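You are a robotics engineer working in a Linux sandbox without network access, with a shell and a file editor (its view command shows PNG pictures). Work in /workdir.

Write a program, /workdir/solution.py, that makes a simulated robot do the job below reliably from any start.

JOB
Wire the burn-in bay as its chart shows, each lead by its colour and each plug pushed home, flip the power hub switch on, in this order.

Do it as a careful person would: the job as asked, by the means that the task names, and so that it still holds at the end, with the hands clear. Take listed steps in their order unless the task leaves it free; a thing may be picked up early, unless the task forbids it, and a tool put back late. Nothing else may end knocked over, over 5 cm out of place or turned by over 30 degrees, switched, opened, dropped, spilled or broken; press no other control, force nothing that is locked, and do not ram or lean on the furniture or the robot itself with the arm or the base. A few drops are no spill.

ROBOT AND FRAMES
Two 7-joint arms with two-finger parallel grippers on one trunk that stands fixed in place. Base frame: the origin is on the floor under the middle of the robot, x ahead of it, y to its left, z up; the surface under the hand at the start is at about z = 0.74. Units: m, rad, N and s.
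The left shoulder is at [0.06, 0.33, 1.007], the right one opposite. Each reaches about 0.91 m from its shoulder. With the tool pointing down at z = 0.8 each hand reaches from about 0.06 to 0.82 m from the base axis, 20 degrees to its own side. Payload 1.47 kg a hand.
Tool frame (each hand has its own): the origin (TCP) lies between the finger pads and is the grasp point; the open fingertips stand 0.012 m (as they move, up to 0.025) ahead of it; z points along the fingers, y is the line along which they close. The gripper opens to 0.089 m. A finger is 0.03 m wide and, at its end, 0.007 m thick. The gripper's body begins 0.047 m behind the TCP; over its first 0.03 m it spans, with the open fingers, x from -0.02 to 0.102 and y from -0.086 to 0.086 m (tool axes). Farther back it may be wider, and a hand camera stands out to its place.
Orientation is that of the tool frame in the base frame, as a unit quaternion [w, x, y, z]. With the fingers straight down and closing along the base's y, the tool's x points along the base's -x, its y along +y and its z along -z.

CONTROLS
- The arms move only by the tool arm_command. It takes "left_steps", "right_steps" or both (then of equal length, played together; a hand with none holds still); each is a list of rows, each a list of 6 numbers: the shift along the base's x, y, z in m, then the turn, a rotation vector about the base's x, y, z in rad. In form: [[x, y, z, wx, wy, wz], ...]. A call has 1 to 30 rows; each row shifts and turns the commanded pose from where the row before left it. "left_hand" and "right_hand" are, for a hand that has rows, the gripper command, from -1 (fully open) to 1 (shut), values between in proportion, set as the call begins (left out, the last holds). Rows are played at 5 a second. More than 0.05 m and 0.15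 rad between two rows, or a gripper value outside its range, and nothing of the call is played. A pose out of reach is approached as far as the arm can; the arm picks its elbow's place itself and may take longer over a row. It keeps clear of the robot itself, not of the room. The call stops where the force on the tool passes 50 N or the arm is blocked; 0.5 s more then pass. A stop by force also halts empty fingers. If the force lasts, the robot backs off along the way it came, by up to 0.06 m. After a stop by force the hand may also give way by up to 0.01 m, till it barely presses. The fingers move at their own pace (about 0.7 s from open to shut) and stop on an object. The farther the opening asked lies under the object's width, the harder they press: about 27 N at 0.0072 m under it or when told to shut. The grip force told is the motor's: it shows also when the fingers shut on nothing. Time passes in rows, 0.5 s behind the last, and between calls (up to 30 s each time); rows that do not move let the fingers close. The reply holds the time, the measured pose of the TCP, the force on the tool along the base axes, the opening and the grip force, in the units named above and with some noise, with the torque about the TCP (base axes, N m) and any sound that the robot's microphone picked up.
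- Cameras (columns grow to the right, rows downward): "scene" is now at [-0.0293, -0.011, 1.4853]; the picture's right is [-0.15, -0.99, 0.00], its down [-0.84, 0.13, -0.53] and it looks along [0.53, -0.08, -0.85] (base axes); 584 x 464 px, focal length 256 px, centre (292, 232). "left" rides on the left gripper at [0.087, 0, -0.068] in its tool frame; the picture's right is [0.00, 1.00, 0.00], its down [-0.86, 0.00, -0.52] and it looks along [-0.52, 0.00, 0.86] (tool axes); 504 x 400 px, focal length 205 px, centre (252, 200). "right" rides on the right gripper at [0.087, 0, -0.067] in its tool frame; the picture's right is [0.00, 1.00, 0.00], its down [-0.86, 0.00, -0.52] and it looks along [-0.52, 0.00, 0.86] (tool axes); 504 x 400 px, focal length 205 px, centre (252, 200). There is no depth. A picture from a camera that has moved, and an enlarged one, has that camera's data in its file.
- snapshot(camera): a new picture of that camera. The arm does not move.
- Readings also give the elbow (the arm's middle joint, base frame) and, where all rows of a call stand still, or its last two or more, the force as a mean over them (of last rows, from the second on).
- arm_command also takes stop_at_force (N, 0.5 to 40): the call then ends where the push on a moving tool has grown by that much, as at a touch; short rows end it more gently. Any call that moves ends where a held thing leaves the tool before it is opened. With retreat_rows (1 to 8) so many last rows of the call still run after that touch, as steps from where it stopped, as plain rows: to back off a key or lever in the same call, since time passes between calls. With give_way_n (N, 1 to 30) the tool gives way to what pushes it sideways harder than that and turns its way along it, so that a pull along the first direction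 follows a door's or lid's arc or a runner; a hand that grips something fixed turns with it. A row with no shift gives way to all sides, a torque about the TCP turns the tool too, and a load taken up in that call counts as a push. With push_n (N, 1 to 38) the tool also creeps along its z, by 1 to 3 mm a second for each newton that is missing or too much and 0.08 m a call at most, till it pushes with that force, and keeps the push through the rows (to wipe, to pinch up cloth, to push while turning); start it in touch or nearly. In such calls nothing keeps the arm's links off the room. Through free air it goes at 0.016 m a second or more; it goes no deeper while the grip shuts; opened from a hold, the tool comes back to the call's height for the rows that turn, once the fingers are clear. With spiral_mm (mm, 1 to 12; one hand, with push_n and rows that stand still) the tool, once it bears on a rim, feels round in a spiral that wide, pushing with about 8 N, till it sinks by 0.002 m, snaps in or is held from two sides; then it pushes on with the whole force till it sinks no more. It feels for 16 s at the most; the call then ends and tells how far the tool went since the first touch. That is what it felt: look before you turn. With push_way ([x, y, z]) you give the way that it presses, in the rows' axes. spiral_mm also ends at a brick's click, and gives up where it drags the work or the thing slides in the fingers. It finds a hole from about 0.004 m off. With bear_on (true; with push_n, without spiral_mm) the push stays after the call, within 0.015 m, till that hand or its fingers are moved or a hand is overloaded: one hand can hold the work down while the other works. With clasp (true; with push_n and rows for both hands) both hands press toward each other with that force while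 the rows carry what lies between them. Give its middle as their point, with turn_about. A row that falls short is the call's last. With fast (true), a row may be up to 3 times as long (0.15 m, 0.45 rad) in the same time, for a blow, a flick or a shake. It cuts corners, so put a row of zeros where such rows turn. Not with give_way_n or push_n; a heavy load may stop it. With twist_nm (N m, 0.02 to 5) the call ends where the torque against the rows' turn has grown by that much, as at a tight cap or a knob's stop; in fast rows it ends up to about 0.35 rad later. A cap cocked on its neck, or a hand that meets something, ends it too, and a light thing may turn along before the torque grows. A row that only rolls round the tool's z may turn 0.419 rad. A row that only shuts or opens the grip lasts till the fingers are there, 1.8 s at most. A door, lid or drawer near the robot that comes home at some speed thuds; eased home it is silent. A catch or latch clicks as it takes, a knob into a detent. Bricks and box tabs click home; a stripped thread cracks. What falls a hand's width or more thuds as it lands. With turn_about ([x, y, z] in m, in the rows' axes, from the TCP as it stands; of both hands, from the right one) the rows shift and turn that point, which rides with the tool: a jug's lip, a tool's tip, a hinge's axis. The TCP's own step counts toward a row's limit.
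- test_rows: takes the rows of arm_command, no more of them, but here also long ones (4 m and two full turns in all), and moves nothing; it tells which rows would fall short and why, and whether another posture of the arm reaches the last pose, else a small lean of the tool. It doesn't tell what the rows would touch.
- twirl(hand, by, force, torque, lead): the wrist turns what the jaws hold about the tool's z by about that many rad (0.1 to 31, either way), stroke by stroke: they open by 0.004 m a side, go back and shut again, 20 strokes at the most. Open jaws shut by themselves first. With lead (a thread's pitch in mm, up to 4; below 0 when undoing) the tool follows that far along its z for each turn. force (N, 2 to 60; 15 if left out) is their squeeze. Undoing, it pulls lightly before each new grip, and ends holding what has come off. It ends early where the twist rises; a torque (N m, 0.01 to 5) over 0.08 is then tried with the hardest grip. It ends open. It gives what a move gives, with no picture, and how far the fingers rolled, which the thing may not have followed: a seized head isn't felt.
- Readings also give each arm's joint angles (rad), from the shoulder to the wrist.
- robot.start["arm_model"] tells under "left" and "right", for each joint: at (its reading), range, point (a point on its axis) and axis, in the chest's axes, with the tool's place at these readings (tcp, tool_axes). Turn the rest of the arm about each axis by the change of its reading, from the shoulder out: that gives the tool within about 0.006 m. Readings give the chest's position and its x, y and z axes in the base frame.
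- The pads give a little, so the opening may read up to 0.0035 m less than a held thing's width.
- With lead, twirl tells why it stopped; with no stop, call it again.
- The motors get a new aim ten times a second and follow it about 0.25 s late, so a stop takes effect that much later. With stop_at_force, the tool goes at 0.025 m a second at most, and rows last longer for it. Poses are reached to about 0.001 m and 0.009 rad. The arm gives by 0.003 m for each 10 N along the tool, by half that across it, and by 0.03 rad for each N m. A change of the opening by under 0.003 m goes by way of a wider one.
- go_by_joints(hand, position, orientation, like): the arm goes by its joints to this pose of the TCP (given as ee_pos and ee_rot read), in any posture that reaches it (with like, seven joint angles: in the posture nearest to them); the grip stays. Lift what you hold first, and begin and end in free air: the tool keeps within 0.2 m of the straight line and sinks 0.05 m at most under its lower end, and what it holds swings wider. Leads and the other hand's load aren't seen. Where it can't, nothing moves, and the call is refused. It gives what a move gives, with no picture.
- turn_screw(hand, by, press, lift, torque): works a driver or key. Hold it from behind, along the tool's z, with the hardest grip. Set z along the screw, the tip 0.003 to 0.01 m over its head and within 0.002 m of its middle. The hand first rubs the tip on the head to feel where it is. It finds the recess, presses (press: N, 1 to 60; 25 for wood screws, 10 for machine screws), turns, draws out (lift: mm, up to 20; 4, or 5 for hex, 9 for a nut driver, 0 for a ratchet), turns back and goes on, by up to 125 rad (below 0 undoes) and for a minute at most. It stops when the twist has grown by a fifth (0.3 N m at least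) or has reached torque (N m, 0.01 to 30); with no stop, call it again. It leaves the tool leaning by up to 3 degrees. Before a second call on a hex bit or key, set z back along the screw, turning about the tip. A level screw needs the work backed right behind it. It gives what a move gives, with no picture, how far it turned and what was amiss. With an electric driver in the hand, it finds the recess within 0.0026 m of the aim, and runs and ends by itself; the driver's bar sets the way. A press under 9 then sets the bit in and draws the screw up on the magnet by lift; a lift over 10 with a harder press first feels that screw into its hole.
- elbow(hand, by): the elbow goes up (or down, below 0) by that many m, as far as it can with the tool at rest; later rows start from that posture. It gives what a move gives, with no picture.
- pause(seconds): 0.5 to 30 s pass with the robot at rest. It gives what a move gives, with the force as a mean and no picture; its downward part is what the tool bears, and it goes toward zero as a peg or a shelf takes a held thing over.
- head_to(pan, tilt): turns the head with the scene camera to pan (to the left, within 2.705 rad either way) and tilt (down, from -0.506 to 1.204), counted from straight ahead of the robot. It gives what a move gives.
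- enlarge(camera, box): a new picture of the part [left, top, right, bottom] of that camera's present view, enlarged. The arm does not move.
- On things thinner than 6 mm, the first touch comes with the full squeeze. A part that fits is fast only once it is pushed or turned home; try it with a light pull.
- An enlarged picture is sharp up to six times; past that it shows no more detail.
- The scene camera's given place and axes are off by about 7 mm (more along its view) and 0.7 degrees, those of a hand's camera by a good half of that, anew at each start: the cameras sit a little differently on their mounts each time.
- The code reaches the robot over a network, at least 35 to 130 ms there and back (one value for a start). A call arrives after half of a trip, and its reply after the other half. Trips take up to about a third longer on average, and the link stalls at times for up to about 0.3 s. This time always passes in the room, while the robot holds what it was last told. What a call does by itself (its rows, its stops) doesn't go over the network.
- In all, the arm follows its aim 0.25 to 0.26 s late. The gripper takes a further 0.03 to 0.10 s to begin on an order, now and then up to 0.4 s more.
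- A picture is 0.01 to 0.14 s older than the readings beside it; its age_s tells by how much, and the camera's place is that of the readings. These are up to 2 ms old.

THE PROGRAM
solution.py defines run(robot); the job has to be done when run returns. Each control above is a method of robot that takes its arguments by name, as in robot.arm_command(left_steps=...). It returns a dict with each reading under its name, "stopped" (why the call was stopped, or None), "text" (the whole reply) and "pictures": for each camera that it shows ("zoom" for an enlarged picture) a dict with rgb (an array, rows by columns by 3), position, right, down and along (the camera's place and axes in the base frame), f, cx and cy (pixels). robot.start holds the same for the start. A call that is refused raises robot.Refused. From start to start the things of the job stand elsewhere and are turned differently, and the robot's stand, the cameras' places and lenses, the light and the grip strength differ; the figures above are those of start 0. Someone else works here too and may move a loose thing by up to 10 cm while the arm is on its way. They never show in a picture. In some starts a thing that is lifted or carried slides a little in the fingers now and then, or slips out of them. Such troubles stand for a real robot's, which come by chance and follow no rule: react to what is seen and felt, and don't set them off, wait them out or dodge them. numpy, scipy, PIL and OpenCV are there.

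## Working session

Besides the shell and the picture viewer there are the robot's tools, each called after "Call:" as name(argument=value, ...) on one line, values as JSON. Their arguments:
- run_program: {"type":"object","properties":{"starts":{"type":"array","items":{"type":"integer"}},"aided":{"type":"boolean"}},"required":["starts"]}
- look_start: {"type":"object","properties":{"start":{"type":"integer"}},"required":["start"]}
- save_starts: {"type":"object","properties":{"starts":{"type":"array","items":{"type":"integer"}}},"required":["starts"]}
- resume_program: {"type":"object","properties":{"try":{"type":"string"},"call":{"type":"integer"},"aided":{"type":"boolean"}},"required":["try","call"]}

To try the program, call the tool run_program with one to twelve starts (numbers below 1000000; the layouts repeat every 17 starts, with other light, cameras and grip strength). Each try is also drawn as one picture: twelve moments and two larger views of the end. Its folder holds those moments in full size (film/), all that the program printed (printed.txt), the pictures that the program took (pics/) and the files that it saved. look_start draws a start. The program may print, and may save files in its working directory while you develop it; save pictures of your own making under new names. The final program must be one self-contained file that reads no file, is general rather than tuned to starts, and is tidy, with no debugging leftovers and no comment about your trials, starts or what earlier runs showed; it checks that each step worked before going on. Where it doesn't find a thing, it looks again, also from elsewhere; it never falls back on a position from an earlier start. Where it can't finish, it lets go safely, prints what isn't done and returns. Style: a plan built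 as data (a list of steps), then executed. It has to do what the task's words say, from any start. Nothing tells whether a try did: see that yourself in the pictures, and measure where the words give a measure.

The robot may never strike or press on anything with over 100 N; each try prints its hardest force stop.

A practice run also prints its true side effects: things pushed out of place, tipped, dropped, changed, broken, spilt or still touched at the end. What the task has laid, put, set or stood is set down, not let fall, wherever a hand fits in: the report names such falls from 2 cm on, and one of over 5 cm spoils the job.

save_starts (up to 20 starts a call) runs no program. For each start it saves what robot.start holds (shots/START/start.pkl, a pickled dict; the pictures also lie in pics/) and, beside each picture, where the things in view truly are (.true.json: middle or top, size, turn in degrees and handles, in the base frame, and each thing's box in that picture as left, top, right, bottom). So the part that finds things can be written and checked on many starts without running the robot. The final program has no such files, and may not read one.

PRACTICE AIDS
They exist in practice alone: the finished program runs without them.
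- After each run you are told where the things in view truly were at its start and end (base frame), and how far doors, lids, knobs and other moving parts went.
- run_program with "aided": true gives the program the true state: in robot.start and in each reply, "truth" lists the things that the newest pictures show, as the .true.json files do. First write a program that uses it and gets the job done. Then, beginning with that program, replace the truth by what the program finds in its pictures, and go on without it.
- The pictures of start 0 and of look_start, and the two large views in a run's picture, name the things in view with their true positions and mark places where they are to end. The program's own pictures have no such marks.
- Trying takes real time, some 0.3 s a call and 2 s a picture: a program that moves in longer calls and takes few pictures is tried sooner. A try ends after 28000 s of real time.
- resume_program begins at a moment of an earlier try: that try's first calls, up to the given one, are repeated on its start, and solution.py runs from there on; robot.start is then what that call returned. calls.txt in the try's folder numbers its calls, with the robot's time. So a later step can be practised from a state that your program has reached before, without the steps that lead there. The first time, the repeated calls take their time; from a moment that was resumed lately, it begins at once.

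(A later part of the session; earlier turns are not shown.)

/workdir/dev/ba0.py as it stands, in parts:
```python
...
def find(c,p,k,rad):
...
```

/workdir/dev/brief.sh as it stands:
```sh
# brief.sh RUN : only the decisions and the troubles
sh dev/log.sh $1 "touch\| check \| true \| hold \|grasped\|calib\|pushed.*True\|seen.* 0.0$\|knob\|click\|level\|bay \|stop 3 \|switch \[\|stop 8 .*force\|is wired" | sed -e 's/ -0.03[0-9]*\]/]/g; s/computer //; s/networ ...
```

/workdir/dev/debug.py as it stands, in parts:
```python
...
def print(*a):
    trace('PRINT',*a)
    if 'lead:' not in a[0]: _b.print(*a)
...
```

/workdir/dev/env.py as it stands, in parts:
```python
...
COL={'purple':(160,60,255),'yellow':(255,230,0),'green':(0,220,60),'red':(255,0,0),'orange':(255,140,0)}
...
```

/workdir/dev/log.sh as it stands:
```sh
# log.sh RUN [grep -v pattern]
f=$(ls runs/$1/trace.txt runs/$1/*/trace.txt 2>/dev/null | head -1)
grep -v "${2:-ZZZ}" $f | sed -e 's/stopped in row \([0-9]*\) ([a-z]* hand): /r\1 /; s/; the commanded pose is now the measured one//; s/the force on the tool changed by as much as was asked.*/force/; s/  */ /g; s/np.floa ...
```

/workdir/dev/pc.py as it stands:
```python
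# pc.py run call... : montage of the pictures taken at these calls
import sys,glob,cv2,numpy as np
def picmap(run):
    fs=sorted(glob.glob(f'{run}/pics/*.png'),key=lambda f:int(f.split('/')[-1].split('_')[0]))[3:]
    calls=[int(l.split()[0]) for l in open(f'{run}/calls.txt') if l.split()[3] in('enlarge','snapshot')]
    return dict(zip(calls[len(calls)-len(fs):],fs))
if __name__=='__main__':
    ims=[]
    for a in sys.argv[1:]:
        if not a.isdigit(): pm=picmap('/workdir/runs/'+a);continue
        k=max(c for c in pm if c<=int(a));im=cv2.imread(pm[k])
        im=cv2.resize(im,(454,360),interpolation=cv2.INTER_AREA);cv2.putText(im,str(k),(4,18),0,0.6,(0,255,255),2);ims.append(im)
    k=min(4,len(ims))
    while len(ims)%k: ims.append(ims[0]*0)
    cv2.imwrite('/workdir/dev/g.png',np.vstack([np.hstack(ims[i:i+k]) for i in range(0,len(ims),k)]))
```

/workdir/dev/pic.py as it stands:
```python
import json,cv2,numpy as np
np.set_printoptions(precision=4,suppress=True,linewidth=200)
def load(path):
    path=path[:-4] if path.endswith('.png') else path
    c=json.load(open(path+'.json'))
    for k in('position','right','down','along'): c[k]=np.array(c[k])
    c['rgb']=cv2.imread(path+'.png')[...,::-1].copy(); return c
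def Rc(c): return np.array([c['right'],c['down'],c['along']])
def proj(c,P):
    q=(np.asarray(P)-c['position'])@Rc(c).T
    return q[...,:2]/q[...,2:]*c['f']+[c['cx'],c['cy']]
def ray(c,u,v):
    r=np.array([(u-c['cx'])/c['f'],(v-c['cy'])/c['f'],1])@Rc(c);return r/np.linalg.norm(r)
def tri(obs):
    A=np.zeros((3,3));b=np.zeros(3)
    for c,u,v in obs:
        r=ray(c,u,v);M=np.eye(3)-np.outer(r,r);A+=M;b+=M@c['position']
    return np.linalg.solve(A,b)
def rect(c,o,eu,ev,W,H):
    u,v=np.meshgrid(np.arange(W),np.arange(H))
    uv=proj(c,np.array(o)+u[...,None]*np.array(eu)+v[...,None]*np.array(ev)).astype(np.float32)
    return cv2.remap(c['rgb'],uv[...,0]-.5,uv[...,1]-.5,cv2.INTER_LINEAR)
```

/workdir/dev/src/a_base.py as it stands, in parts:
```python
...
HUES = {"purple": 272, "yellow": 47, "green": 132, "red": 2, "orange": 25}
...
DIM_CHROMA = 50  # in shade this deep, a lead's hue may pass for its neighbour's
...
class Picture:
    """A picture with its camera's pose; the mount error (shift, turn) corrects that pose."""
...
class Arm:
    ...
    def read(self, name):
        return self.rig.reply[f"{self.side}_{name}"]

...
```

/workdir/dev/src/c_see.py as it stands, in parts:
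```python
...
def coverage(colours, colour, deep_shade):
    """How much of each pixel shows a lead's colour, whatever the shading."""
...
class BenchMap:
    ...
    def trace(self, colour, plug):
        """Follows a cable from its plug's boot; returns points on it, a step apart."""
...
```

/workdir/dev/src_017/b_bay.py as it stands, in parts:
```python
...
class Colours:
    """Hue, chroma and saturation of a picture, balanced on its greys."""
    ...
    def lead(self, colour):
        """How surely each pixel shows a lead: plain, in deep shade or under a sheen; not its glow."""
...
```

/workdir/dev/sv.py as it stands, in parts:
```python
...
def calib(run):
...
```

View /workdir/dev/g.png

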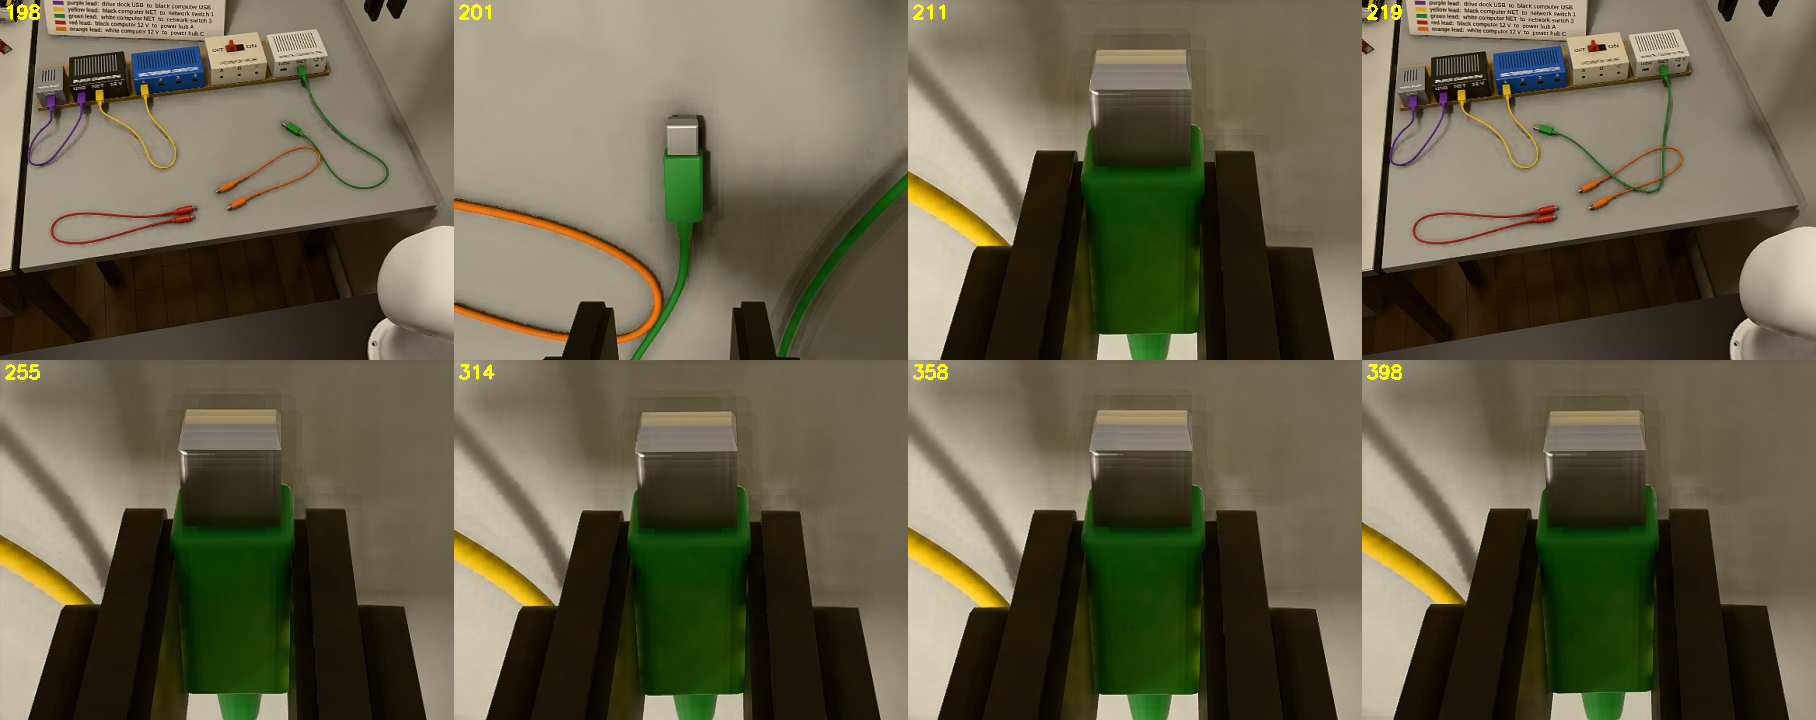

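```bash
cd /workdir && cat dev/t_hold.py; cat > /tmp/v.py <<'EOF'
exec(open('/workdir/dev/env.py').read())
from pc import picmap
pm=picmap('/workdir/runs/021_start25')
pic=Picture(load(pm[211]),'right');c=Colours(pic,0.12)
for (u,v) in ((255,280),(255,330),(230,330),(285,330),(255,200),(190,300),(400,100),(60,100)):
    print((u,v),pic.rgb[v,u],round(c.hue[v,u]),round(c.saturation[v,u],2),round(c.chroma[v,u]))
ims=[coverage(c,'green',True),c.lead('green'),c.lead('yellow'),np.max([c.lead(o) for o in HUES if o!='green'],0)*(c.chroma>DIM_CHROMA)]
cv2.imwrite('/workdir/dev/g.png',np.hstack([cv2.resize((255*i).astype(np.uint8),None,fx=.6,fy=.6) for i in ims]))
EOF
python /tmp/v.py
```

```text
# offline test of the in-finger fit against the truth: t_hold.py run...
import re
exec(open('/workdir/dev/env.py').read())
from pc import picmap
from sv import calib
from multiprocessing import Pool
def one(run):
    out=[];st=run.split('start')[1]
    class R: start=pickle.load(open(f'/workdir/shots/{st}/start.pkl','rb'))
    rig=Rig(R());bay,err=calib(run);pm=picmap('/workdir/runs/'+run);L=logtext(run).splitlines();true=col=None
    for l in L:
        m=re.match(r'\[(\d+) \d+s\] (purple|yellow|green|red|orange) .* (left|right) \d+$',l)
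        if m: col,side=m[2],m[3]
        m=re.match(r'\[(\d+) \d+s\] grasped (\S+) \[(.*)\]',l)
        if m: gap,held=float(m[2]),np.array(m[3].split(),float)/1000
        m=re.match(r'\[(\d+) \d+s\]   true (\w+) .* (\S+) in hand \[(.*)\]',l)
        if m and m[2]==col: true=np.array(m[4].split(),float);tilt=m[3]
        m=re.match(r'\[(\d+) \d+s\] hold',l)
        if m:
            p=Picture(load(pm[int(m[1])][:-4]),side);hand=p.frame@rig.mounts[side].inverse();p=p.corrected(err[side])
            fingers=[hand.out(box_corners((-FINGER_WIDTH/2,FINGER_WIDTH/2),(s*(gap/2-0.0007),s*0.03),(-FINGER_REACH,0.01))) for s in (-1,1)]
            seen,filled=fit_plug(p,col,SHAPES[KIND[col]],hand@Frame(held,np.eye(3)),(0.002,0.0005,0.002,0.01,0.1),fingers)
            h=hand.inverse()@seen
            out.append((run,int(m[1]),col,round(float(filled),2),np.round(h.origin*1000-true,1),np.round(held*1000-true,1),round(np.degrees(angles_of(h.axes)[1]),1),tilt))
    return out
with Pool(2) as P: res=sum(P.map(one,sys.argv[1:]),[])
for c in HUES:
    e=np.array([r[4] for r in res if r[2]==c and np.abs(r[5]).max()<15]);print(c,len(e),'mean',e.mean(0),'sd',e.std(0),'min filled',min(r[3] for r in res if r[2]==c))
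for r in [r for r in res if np.abs(r[5]).max()<15]:
    if r[3]<0.9 or np.abs(r[4]).max()>1.8 or abs(r[6])>5: print(*r)
(255, 280) [22 64  1] 102 0.98 60
(255, 330) [28 64  0] 96 0.99 62
(230, 330) [29 61  1] 94 0.97 57
(285, 330) [37 70  3] 92 0.96 65
(255, 200) [22 80 12] 114 0.83 63
(190, 300) [47 45  5] 62 0.88 38
(400, 100) [111  99  72] 44 0.16 16
(60, 100) [171 162 140] 226 0.05 8
```

View /workdir/dev/g.png

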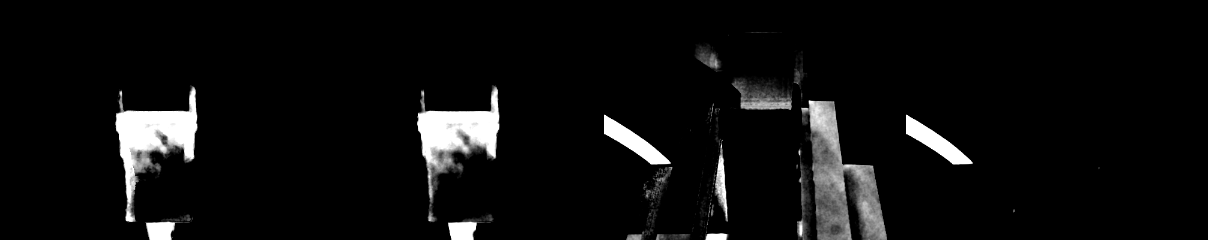

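```bash
cd /workdir && cat > dev/brief2.sh <<'EOF'
# brief2.sh RUN : only the steps that did not go straight through
sh dev/brief.sh $1 | grep -v "spare\|pinch 0.00[23]\| home \[\|stop 16 " | awk '{ if ($2 ~ /^(purple|yellow|green|red|orange)$/ && $3 ~ /^[0-9]+$/) { held=$0 } else { if (held!="") print held; held=""; print "   " $0 } }' | cut -c1-130
EOF
for s in 18 19 20 21 24 26 28 29 30 32; do echo "== $s"; sh dev/brief2.sh 021_start$s; done; grep -h " home \[" runs/021_*/trace.txt | sed 's/.*home \[[^]]*\] \[ *\([^ ]*\) .*/\1/' | sort -n | awk '{printf "%.1f ", $1}'
```

```text
== 18
257 orange 5 [-0.182 0.099] 104.9 white 12 V right 0
   260 seen [0.412 -0.082 0.746] 105.9754 [0.023 0.029 0. ] 0.001
   260 tow 0.07 False [-0.163 0.027] 104.9 right [-0.2 -0.07] 104.9575
   273 stop 4 r1 force
280 orange 5 [-0.167 0.046] 79.9 white 12 V right 0
   283 seen [0.427 -0.132 0.746] 80.9718 [0.023 0.029 0. ] 0.003
   283 tow 0.054 False [-0.176 -0.011] 81.8 right [-0.28 0.14] 81.8675
== 19
153 green 2 [-0.067 0.] 69.8 white NET right 0
   166 green lead: the plug is not between the fingers
174 green 2 [-0.081 -0.125] 29.8 white NET right 0
   187 green lead: the plug is not between the fingers
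   188 stop 4 r9 force
221 green 2 [-0.065 -0.119] 44.8 switch 3 right 0
   228 green lead: the fingers came down on something
232 green 2 [-0.069 -0.109] 59.8 switch 3 right 1
   232 tow 0.082 True [-0.122 -0.175] 44.601 right [-0.14 -0.13] 44.601
251 green 2 [-0.081 -0.065] 69.8 switch 3 right 0
   267 pushed [-5.007 -1.133 4.678] False
   270 again [2.493 -1.433 5.378] True
306 red 2 [-0.248 0.155] -115.1 hub A right 0
   309 tow 0.054 True [-0.222 0.207] 59.6 right [-0.18 0.2] 59.6278
== 20
260 orange 4 [-0.194 -0.016] 70.0 white 12 V right 0
   263 seen [0.351 -0.197 0.746] 68.2626 [0.023 0.029 0. ] 0.04
   263 tow 0.062 False [-0.219 -0.077] 68.6 right [-0.18 -0.16] 68.6565
310 orange 3 [-0.207 0.015] 60.0 hub C right 0
   316 stop 5 r3 force
   316 orange lead: the fingers came down on something
320 orange 3 [-0.217 0.021] 90.0 hub C right 1
   320 tow 0.078 True [-0.221 -0.061] 83.4 right [-0.18 -0.04] 83.4044
== 21
49 purple 3 [-0.079 0.233] -115.0 dock USB left 0
   49 tow 0.186 False [-0.032 0.386] -6.2 left [-0.24 0.44] -6.2583
146 yellow 2 [-0.19 0.157] -75.0 switch 1 left 0
   149 tow 0.082 True [-0.212 0.241] -76.0 left [-0.2 0.26] -53.5533
221 green 2 [-0.151 0.01] 69.9 switch 3 right 0
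   224 tow 0.054 True [-0.175 -0.042] 47.4 right [-0.22 -0.04] 47.4568
270 red 2 [-0.261 0.109] -80.0 black 12 V left 0
   273 tow 0.054 True [-0.271 0.166] -80.576 left [-0.24 0.2] -80.576
319 red 1 [-0.304 0.101] -100.0 hub A right 0
   320 ELBOW go_by_joints [-0.031 -0.36 1.286] [0.243 -0.061 0.93 ]
345 orange 4 [-0.099 -0.025] 79.9 white 12 V right 0
   348 seen [0.444 -0.205 0.746] 81.7518 [0.023 0.026 0. ] 0.074
   348 tow 0.146 False [-0.113 -0.174] 80.8 right [-0.24 -0.25] 80.8564
368 orange 4 [-0.168 -0.122] 54.9 white 12 V right 0
   371 tow 0.094 True [-0.218 -0.206] 67.7 right [-0.2 -0.22] 45.2931
== 24
101 yellow 3 [-0.175 0.231] -109.9 black NET left 0
   104 tow 0.054 True [-0.155 0.286] -110.8 left [-0.12 0.26] -110.8983
176 green 2 [-0.041 0.007] 50.0 white NET right 0
   176 tow 0.074 True [-0.056 -0.079] 56.0 right [-0.14 -0.04] 56.0118
196 green 3 [-0.092 0.024] 55.0 white NET right 0
   196 tow 0.062 True [-0.091 -0.03] 33.147 right [-0.14 0.05] 33.147
   208 stop 4 r1 force
215 green 4 [-0.068 0.083] 30.0 white NET right 0
   218 tow 0.142 True [-0.193 0.009] 28.6 right [-0.2 -0.04] 28.6245
   230 stop 5.0 r12 force
238 green 2 [-0.1 0.065] 45.0 white NET right 0
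   241 tow 0.054 True [-0.141 0.024] 44.5 right [-0.18 0.05] 44.5796
261 green 2 [-0.074 0.073] 50.0 white NET right 1
   261 tow 0.054 True [-0.111 0.028] 51.9 right [-0.12 0.08] 51.9669
411 orange 5 [-0.204 -0.001] 80.0 hub C right 0
   417 stop 5 r3 force
   417 orange lead: the fingers came down on something
421 orange 5 [-0.207 -0.007] 115.0 hub C right 1
   421 tow 0.118 True [-0.157 -0.119] -72.583 right [-0.12 -0.1] -72.583
   434 stop 4 r1 force
== 26
153 green 2 [-0.065 0.176] 74.9 white NET right 0
   153 tow 0.09 True [-0.048 0.075] 81.8 right [-0.14 0.08] 81.8747
250 red 3 [-0.159 0.154] -95.0 hub A right 0
   253 seen [0.483 -0.077 0.746] -97.7958 [0.023 0.026 0. ] 0.074
   253 tow 0.098 False [-0.146 0.255] 80.19 right [-0.28 0.38] 80.19
299 orange 3 [-0.283 0.015] 89.9 white 12 V right 0
   302 tow 0.086 True [-0.278 -0.075] -79.0 right [-0.24 -0.1] -79.0535
== 28
101 yellow 3 [-0.191 0.229] -64.9 black NET left 0
   104 tow 0.054 True [-0.215 0.282] -70.2 left [-0.18 0.32] -70.2121
== 29
153 green 4 [-0.059 -0.042] 110.0 white NET right 0
   153 tow 0.19 False [-0.013 -0.221] 83.0 right [-0.26 -0.13] 83.0883
   160 pinch 0.0 [0.584 -0.401 0.768] 0.0 -77.6286
167 green 4 [-0.057 -0.041] 105.0 white NET right 0
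   167 tow 0.206 False [-0.016 -0.237] 81.1 right [-0.28 -0.13] 81.1786
186 green 2 [-0.09 -0.043] 35.0 white NET right 0
   189 tow 0.13 True [-0.207 -0.106] 24.07 right [-0.2 -0.16] 24.07
== 30
75 purple 1 [-0.108 0.201] -60.1 black USB left 0
   81 stop 5 r5 force
   81 purple lead: the fingers came down on something
85 purple 1 [-0.109 0.202] -70.1 black USB left 1
   85 tow 0.054 True [-0.13 0.256] -66.7 left [-0.12 0.29] -44.2745
== 32
49 purple 3 [-0.078 0.271] -120.098 dock USB left 0
   49 tow 0.21 False [-0.045 0.41] 52.0 left [-0.26 0.44] 52.0551
94 purple 1 [-0.266 0.296] -135.098 black USB left 0
   100 stop 5 r5 force
   100 purple lead: the fingers came down on something
104 purple 1 [-0.269 0.299] -145.098 black USB left 1
   104 tow 0.11 True [-0.21 0.389] -102.603 left [-0.16 0.38] -102.603
201 green 4 [-0.057 -0.056] 119.902 white NET right 0
   201 tow 0.206 False [-0.028 -0.236] 79.3 right [-0.26 -0.04] 79.3176
222 green 2 [-0.106 0.037] -0.098 white NET right 0
   225 tow 0.106 True [-0.196 -0.003] 69.6 right [-0.18 -0.04] 69.6129
0.0 0.0 0.0 0.0 0.0 0.0 0.1 0.1 0.1 0.1 0.1 0.1 0.1 0.1 0.1 0.1 0.1 0.1 0.1 0.1 0.1 0.1 0.1 0.1 0.1 0.1 0.2 0.2 0.2 0.2 0.2 0.2 0.2 0.2 0.2 0.2 0.2 0.2 0.2 0.2 0.2 0.2 0.2 0.2 0.2 0.2 0.2 0.2 0.2 0.2 0.2 0.2 0.2 0.2 0.2 0.2 0.2 0.2 0.2 0.2 0.2 0.2 0.2 0.2 0.2 0.2 0.2 0.2 0.2 0.2 0.2 0.3 0.3 0.3 0.3 0.3 0.3 0.3 0.3 0.3 0.3 0.3 0.3 0.3 0.3 0.3 0.3 0.3 0.3 0.3 0.3 0.3 0.3 0.3 0.3 0.3 0.3 0.3 0.4 0.4 0.4 0.4 0.4 0.4 0.4 0.4 0.5 0.5 0.5 0.5 0.5 0.5 0.6 0.6 0.7 0.8 0.8 0.8 1.2 1.2 1.3 2.2 
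```

```bash
cd /workdir && python dev/pc.py 021_start19 224 021_start20 313 021_start24 414 021_start30 78 021_start32 97 017_start14 254 021_start19 309 021_start21 149 224 273 021_start24 104 021_start25 222; for a in "19 224" "20 313" "24 414" "30 78" "32 97"; do set -- $a; grep "^\[$2 " runs/021_start$1/trace.txt | cut -c1-150; done
```

```text
[224 542s]   true green plug [ 0.477 -0.346  0.746] 49 90 in hand [  19.914    2.672 -113.806]
[224 543s] seen [ 0.476 -0.346  0.746] 49.1719 [0.026 0.029 0.   ] 0.0
[313 824s]   true orange plug [ 0.335 -0.166  0.746] 62 90 in hand [  18.978    3.096 -116.641]
[313 824s] seen [ 0.336 -0.166  0.746] 61.6916 [0.018 0.029 0.   ] 0.0
[414 1039s]   true orange plug [ 0.34  -0.182  0.746] 80 90 in hand [  16.72     1.234 -114.353]
[414 1040s] seen [ 0.34  -0.182  0.746] 79.8454 [0.018 0.029 0.   ] 0.0
[78 172s]   true purple plug [0.535 0.021 0.744] -63 90 in hand [  17.855   -1.716 -116.222]
[78 173s] seen [0.535 0.021 0.745] -62.9283 [0.022 0.026 0.   ] 0.0
[97 230s]   true purple plug [0.275 0.114 0.747] -136 86 in hand [  22.545   -1.917 -113.414]
[97 231s] seen [0.277 0.114 0.744] -135.1047 [0.022 0.029 0.   ] 0.0
```

View /workdir/dev/g.png

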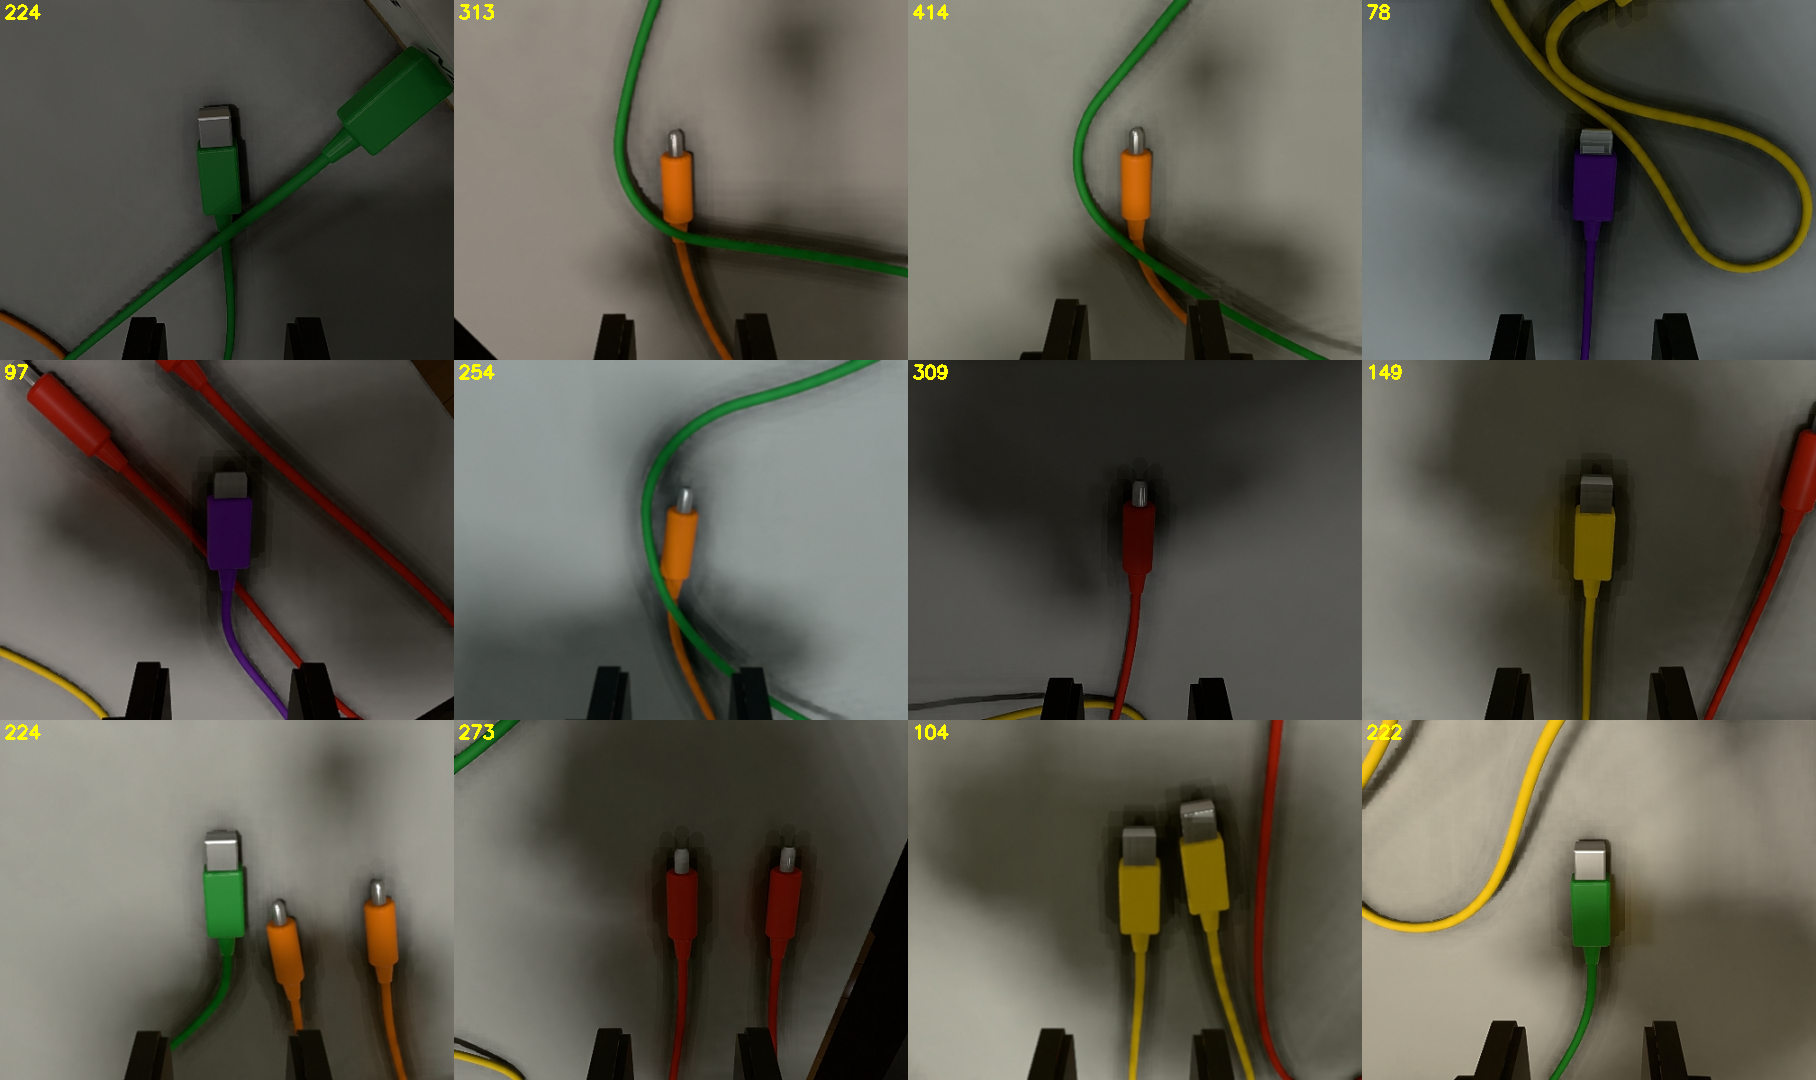

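```bash
cd /workdir && cat dev/sv.py | head -20; cat > /tmp/v.py <<'EOF'
exec(open('/workdir/dev/env.py').read())
from pc import picmap
from sv import calib
ims=[]
for run,call,side,pts in (('021_start19',309,'right',((225,190),(275,190),(252,190))),('021_start21',149,'left',((222,200),(280,200),(252,200))),('021_start21',273,'left',((228,200),(278,200),(252,200))),('021_start25',222,'right',((290,215),(300,215),(252,215)))):
    pm=picmap('/workdir/runs/'+run);bay,err=calib(run)
    pic=Picture(load(pm[call]),side,err[side]);c=Colours(pic,1.1*(pic.frame.origin[2]-0.74))
    for (u,v) in pts: print(run,call,(u,v),pic.rgb[v,u],round(c.hue[v,u]),round(c.saturation[v,u],2),round(c.chroma[v,u]))
    im=sum(c.lead(k)[...,None]*np.array(COL[k])[::-1] for k in HUES)
    ims.append(cv2.resize(np.clip(im,0,255).astype(np.uint8),None,fx=.8,fy=.8))
cv2.imwrite('/workdir/dev/g.png',np.hstack(ims))
EOF
python /tmp/v.py
```

```text
# sv.py run [lo hi]: top-down rectified montage of scene surveys (call numbers lo..hi)
import sys,re
exec(open('/workdir/dev/env.py').read())
from pc import picmap
def calib(run):
    err={};bay=None
    for l in logtext(run).splitlines():
        m=re.match(r'.* sight (\w+) .*\[(.*)\] \[(.*)\]',l)
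        if m: err[m[1]]=np.array(m[3].split(),float)/1000;bay=Frame(np.array(m[2].split(),float)/1000,np.eye(3))
        m=re.match(r'.* calib (\w+) \[(.*)\]',l)
        if m: err[m[1]]=np.array(m[2].split(),float)/1000
        m=re.match(r'.* bay \[(.*)\]',l)
        if m: v=np.array(m[1].split(),float)/1000;bay=Frame(v[:3],turn(v[3]))
    return bay,err
if __name__=='__main__':
    run=sys.argv[1];bay,err=calib(run);pm=picmap('/workdir/runs/'+run)
    log=logtext(run)
    calls=[int(m) for m in re.findall(r'\[(\d+) \d+s\] (?:purple|yellow|green|red|orange) ',log)]
    if len(sys.argv)==4 and int(sys.argv[3])-int(sys.argv[2])>0 and 'x' not in sys.argv: calls=[c for c in calls if int(sys.argv[2])<=c<=int(sys.argv[3])]
    elif len(sys.argv)>2: calls=[int(a) for a in sys.argv[2:] if a.isdigit()]
021_start19 309 (225, 190) [18 18 14] 53 0.19 3
021_start19 309 (275, 190) [22 21 18] 35 0.16 3
021_start19 309 (252, 190) [54  6  3] 3 0.95 50
021_start21 149 (222, 200) [41 34  6] 49 0.84 32
021_start21 149 (280, 200) [12  6  0] 44 0.78 20
021_start21 149 (252, 200) [107  87   0] 50 1.0 100
021_start21 273 (228, 200) [25 14  4] 28 0.82 19
021_start21 273 (278, 200) [22 15  6] 35 0.71 15
021_start21 273 (252, 200) [78 11  1] 8 0.98 73
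021_start25 222 (290, 215) [60 50 17] 48 0.67 37
021_start25 222 (300, 215) [88 76 45] 46 0.39 32
021_start25 222 (252, 215) [28 89 19] 116 0.76 66
```

View /workdir/dev/g.png

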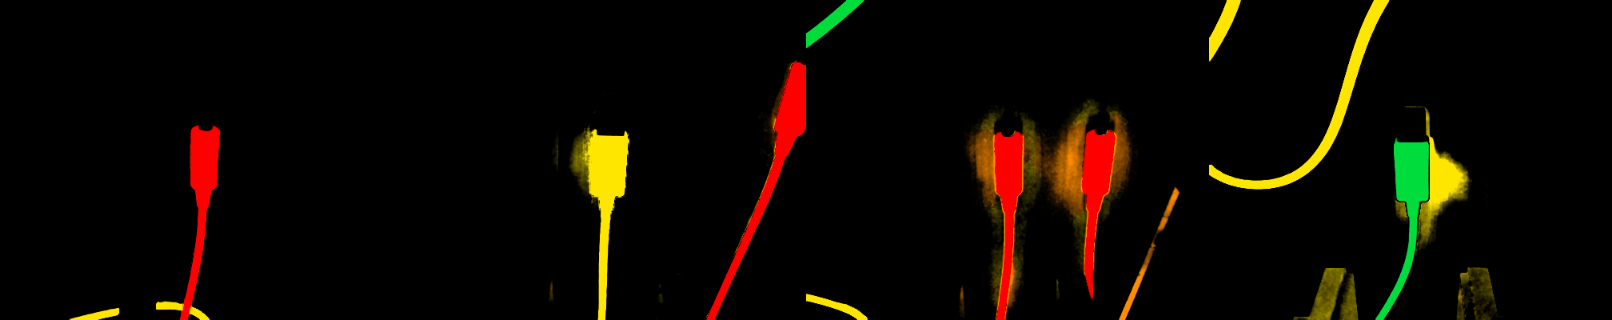

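```bash
cd /workdir && cat > /tmp/s.py <<'EOF'
import re,glob,numpy as np
rows=[]
for f in sorted(glob.glob('/workdir/runs/0[12][1479]_start*/trace.txt')):
    if not re.search('/(014|017|021)_',f): continue
    L=open(f).read().splitlines();col=tilt=None
    for i,l in enumerate(L):
        m=re.match(r'\[(\d+) \d+s\] (purple|yellow|green|red|orange) \d',l)
        if m: col=m[2]
        m=re.match(r'\[(\d+) \d+s\] grasped (\S+) \[(.*)\]',l)
        if m: z=float(m[3].split()[2])
        m=re.match(r'\[(\d+) \d+s\]   true (\w+) .* (\S+) in hand',l)
        if m and m[2]==col: tilt=int(m[3])
        m=re.match(r'\[(\d+) \d+s\] hold \[(.*)\] \[(.*)\] (\S+)',l)
        if m and float(m[4])>.75:
            res=''.join('T' if k.endswith('True') else 'F' for k in L[i+1:i+12] if re.search(r'\] (pushed|again)',k))
            rows.append((f.split('/')[3],int(m[1]),col,z,round(float(m[3].split()[1]),1),tilt,res[:res.find('T')+1] or res))
print(len(rows))
for r in rows:
    if r[6]!='T' or abs(r[4])>6 or abs(r[5]-90)>6: print(*r)
EOF
python /tmp/s.py; sh dev/log.sh 021_start19 spare | sed -n '/306 red/,/317/p' | cut -c1-150
```

```text
361
014_start10 220 red -22.966 11.1 75 FT
014_start10 357 orange -20.904 7.8 85 T
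014_start12 106 yellow -20.784 -6.2 94 T
014_start13 140 yellow -20.998 3.5 85 FT
014_start13 165 yellow -21.206 -16.7 90 T
014_start6 305 orange -25.899 -9.0 80 FFFF
014_start6 592 orange -23.389 -5.7 83 T
014_start8 189 green -21.384 -9.7 90 T
017_start12 227 green -21.577 -6.4 90 T
017_start4 354 orange -21.771 16.4 91 T
017_start6 153 green -21.343 -6.6 90 T
017_start7 127 yellow -21.321 5.5 82 FT
017_start8 189 green -20.938 -11.5 90 T
017_start8 298 orange -22.84 -6.2 98 T
021_start19 208 green -21.33 -7.3 90 T
021_start19 264 green -21.153 2.5 80 FT
021_start21 257 green -21.733 -15.4 93 T
021_start25 638 green -23.294 -20.6 90 T
021_start27 270 red -23.617 14.3 67 FFFF
021_start28 189 green -21.133 6.7 90 T
021_start32 364 orange -21.653 -9.8 100 T
306 red 2 [-0.248 0.155 -0.032] -115.1 power hub A right 0
309 true red plug [0.295 -0.075 0.746] -117 90 in hand [20.038 -1.658 -113.483]
309 seen [0.294 -0.075 0.746] -117.0066 [0.023 0.026 0. ] 0.0
309 tow 0.054 True [-0.222 0.207 -0.036] 59.6 right [-0.18 0.2 -0.036] 59.6278
318 pinch 0.0031 [0.321 -0.022 0.766] 0.0 -77.2864
330 red 2 [-0.208 0.148 -0.032] -120.1 power hub A right 0
333 true red plug [0.335 -0.082 0.747] -120 86 in hand [20.029 0.146 -112.38 ]
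333 seen [0.335 -0.081 0.746] -119.9045 [0.023 0.026 0. ] 0.0
337 grasped 0.0123 [19.067 0. -21.021]
344 true red plug [0.453 -0.192 0.78 ] 0 86 in hand [19.02 0.359 -19.878]
344 hold [0.825 -0.032 0.969] [-1.792 2.821 0. ] 0.956
346 touch [-7.368 -0.104 0.265] [0.1464, -0.1655, 1.2374]
347 pushed [1.832 0.296 1.565] True
351 stop 16 r8 force
351 home [-21.042 0.537 20.109] [0.3 0. 0.1] 0.0119 [-1.4, -1.0, 0.4]
357 orange 3 [-0.249 0.052 -0.032] 104.8 white computer 12 V right 0
360 true orange plug [0.296 -0.177 0.746] 103 90 in hand [19.21 -0.318 -114.5 ]
360 seen [0.295 -0.178 0.746] 103.1653 [0.023 0.026 0. ] 0.0
364 grasped 0.012 [19.018 0. -20.665]
371 true orange plug [0.455 -0.401 0.779] 0 90 in hand [19.917 -0.481 -20.479]
371 hold [0.852 -0.04 0.946] [-1.691 -0.007 0. ] 0.954
373 touch [-5.138 -0.496 0.891] [0.2074, -0.1768, 1.214]
374 pushed [2.262 -0.996 1.891] True
378 stop 16 r9 force
378 home [-20.903 0.237 19.709] [0.2 -0.1 0. ] 0.0119 [-1.5, 2.1, 0.1]
384 orange 3 [-0.281 0.019 -0.032] 109.8 power hub C right 0
387 true orange plug [0.263 -0.21 0.746] 111 90 in hand [20.801 -1.29 -114.685]
387 seen [0.262 -0.21 0.746] 111.3801 [0.023 0.026 0. ] 0.0
391 grasped 0.0122 [18.817 -0. -21.244]
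398 true orange plug [0.453 -0.268 0.778] 0 89 in hand [19. -0.3 -21.2]
398 hold [0.111 0.092 0.419] [-0.523 -0.858 -0. ] 0.9426
400 touch [-8.055 0.042 0.534] [0.1611, -0.1624, 1.2321]
401 pushed [1.945 0.542 2.734] True
405 stop 16 r7 force
405 home [-21.082 0.237 19.809] [0.3 0.1 0. ] 0.0115 [-1.7, 0.4, 0.2]
411 check drive dock USB [0.758 0.476 -0.219] 0.285 0.9803
412 check black computer USB [0.798 0.136 -0.185] 0.2249 0.9845
413 check black computer NET [0.389 -0.07 -0.136] 0.0459 0.9812
414 check network switch 1 [0.325 -0.03 -0.333] -0.1165 0.9822
415 check white computer NET [-2.121 -0.077 -0.172] 0.6754 0.9869
416 check network switch 3 [0.545 -0.53 -0.411] 0.1051 0.9893
417 check black computer 12 V [-0.023 -0.007 0.008] 0.3501 0.9843
418 check power hub A [-0.063 -0.06 -0.095] 0.095 0.991
419 check white computer 12 V [-0.311 0.1 0.112] 1.1808 0.977
420 check power hub C [0.247 -0.09 -0.014] 1.1457 0.9705
427 stop 16 r11 force
427 home [-23.381 0.232 20.709] [2.2 -0.2 0.2] 0.0153 [0.6, 0.3, 0.3]
433 check drive dock USB [0.726 0.551 -0.241] 0.3518 0.9766
434 check black computer USB [0.792 0.135 -0.183] 0.3204 0.9843
435 check black computer NET [0.381 -0.06 -0.136] 0.1005 0.9811
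436 check network switch 1 [0.324 -0.029 -0.332] -0.1255 0.9824
437 check white computer NET [0.389 -0.041 -0.244] -0.5247 0.9854
438 check network switch 3 [0.531 -0.517 -0.418] 0.1285 0.9896
439 check black computer 12 V [-0.014 -0.002 0.009] 0.4129 0.9843
440 check power hub A [-0.063 -0.068 -0.099] 0.0549 0.991
441 check white computer 12 V [-0.327 0.094 0.095] 1.1345 0.9761
442 check power hub C [0.243 -0.106 -0.013] 1.007 0.9709
443 knob 2004.8845 -0.0018
447 TEXT heard: click
447 switch [-0. -0.015 -0. ] ['heard: snap', 'heard: click'] [-1.2, 4.1, 0.2]
451 knob 2037.2063 0.0138
451 PRINT The bay is wired and the power hub is on.
```

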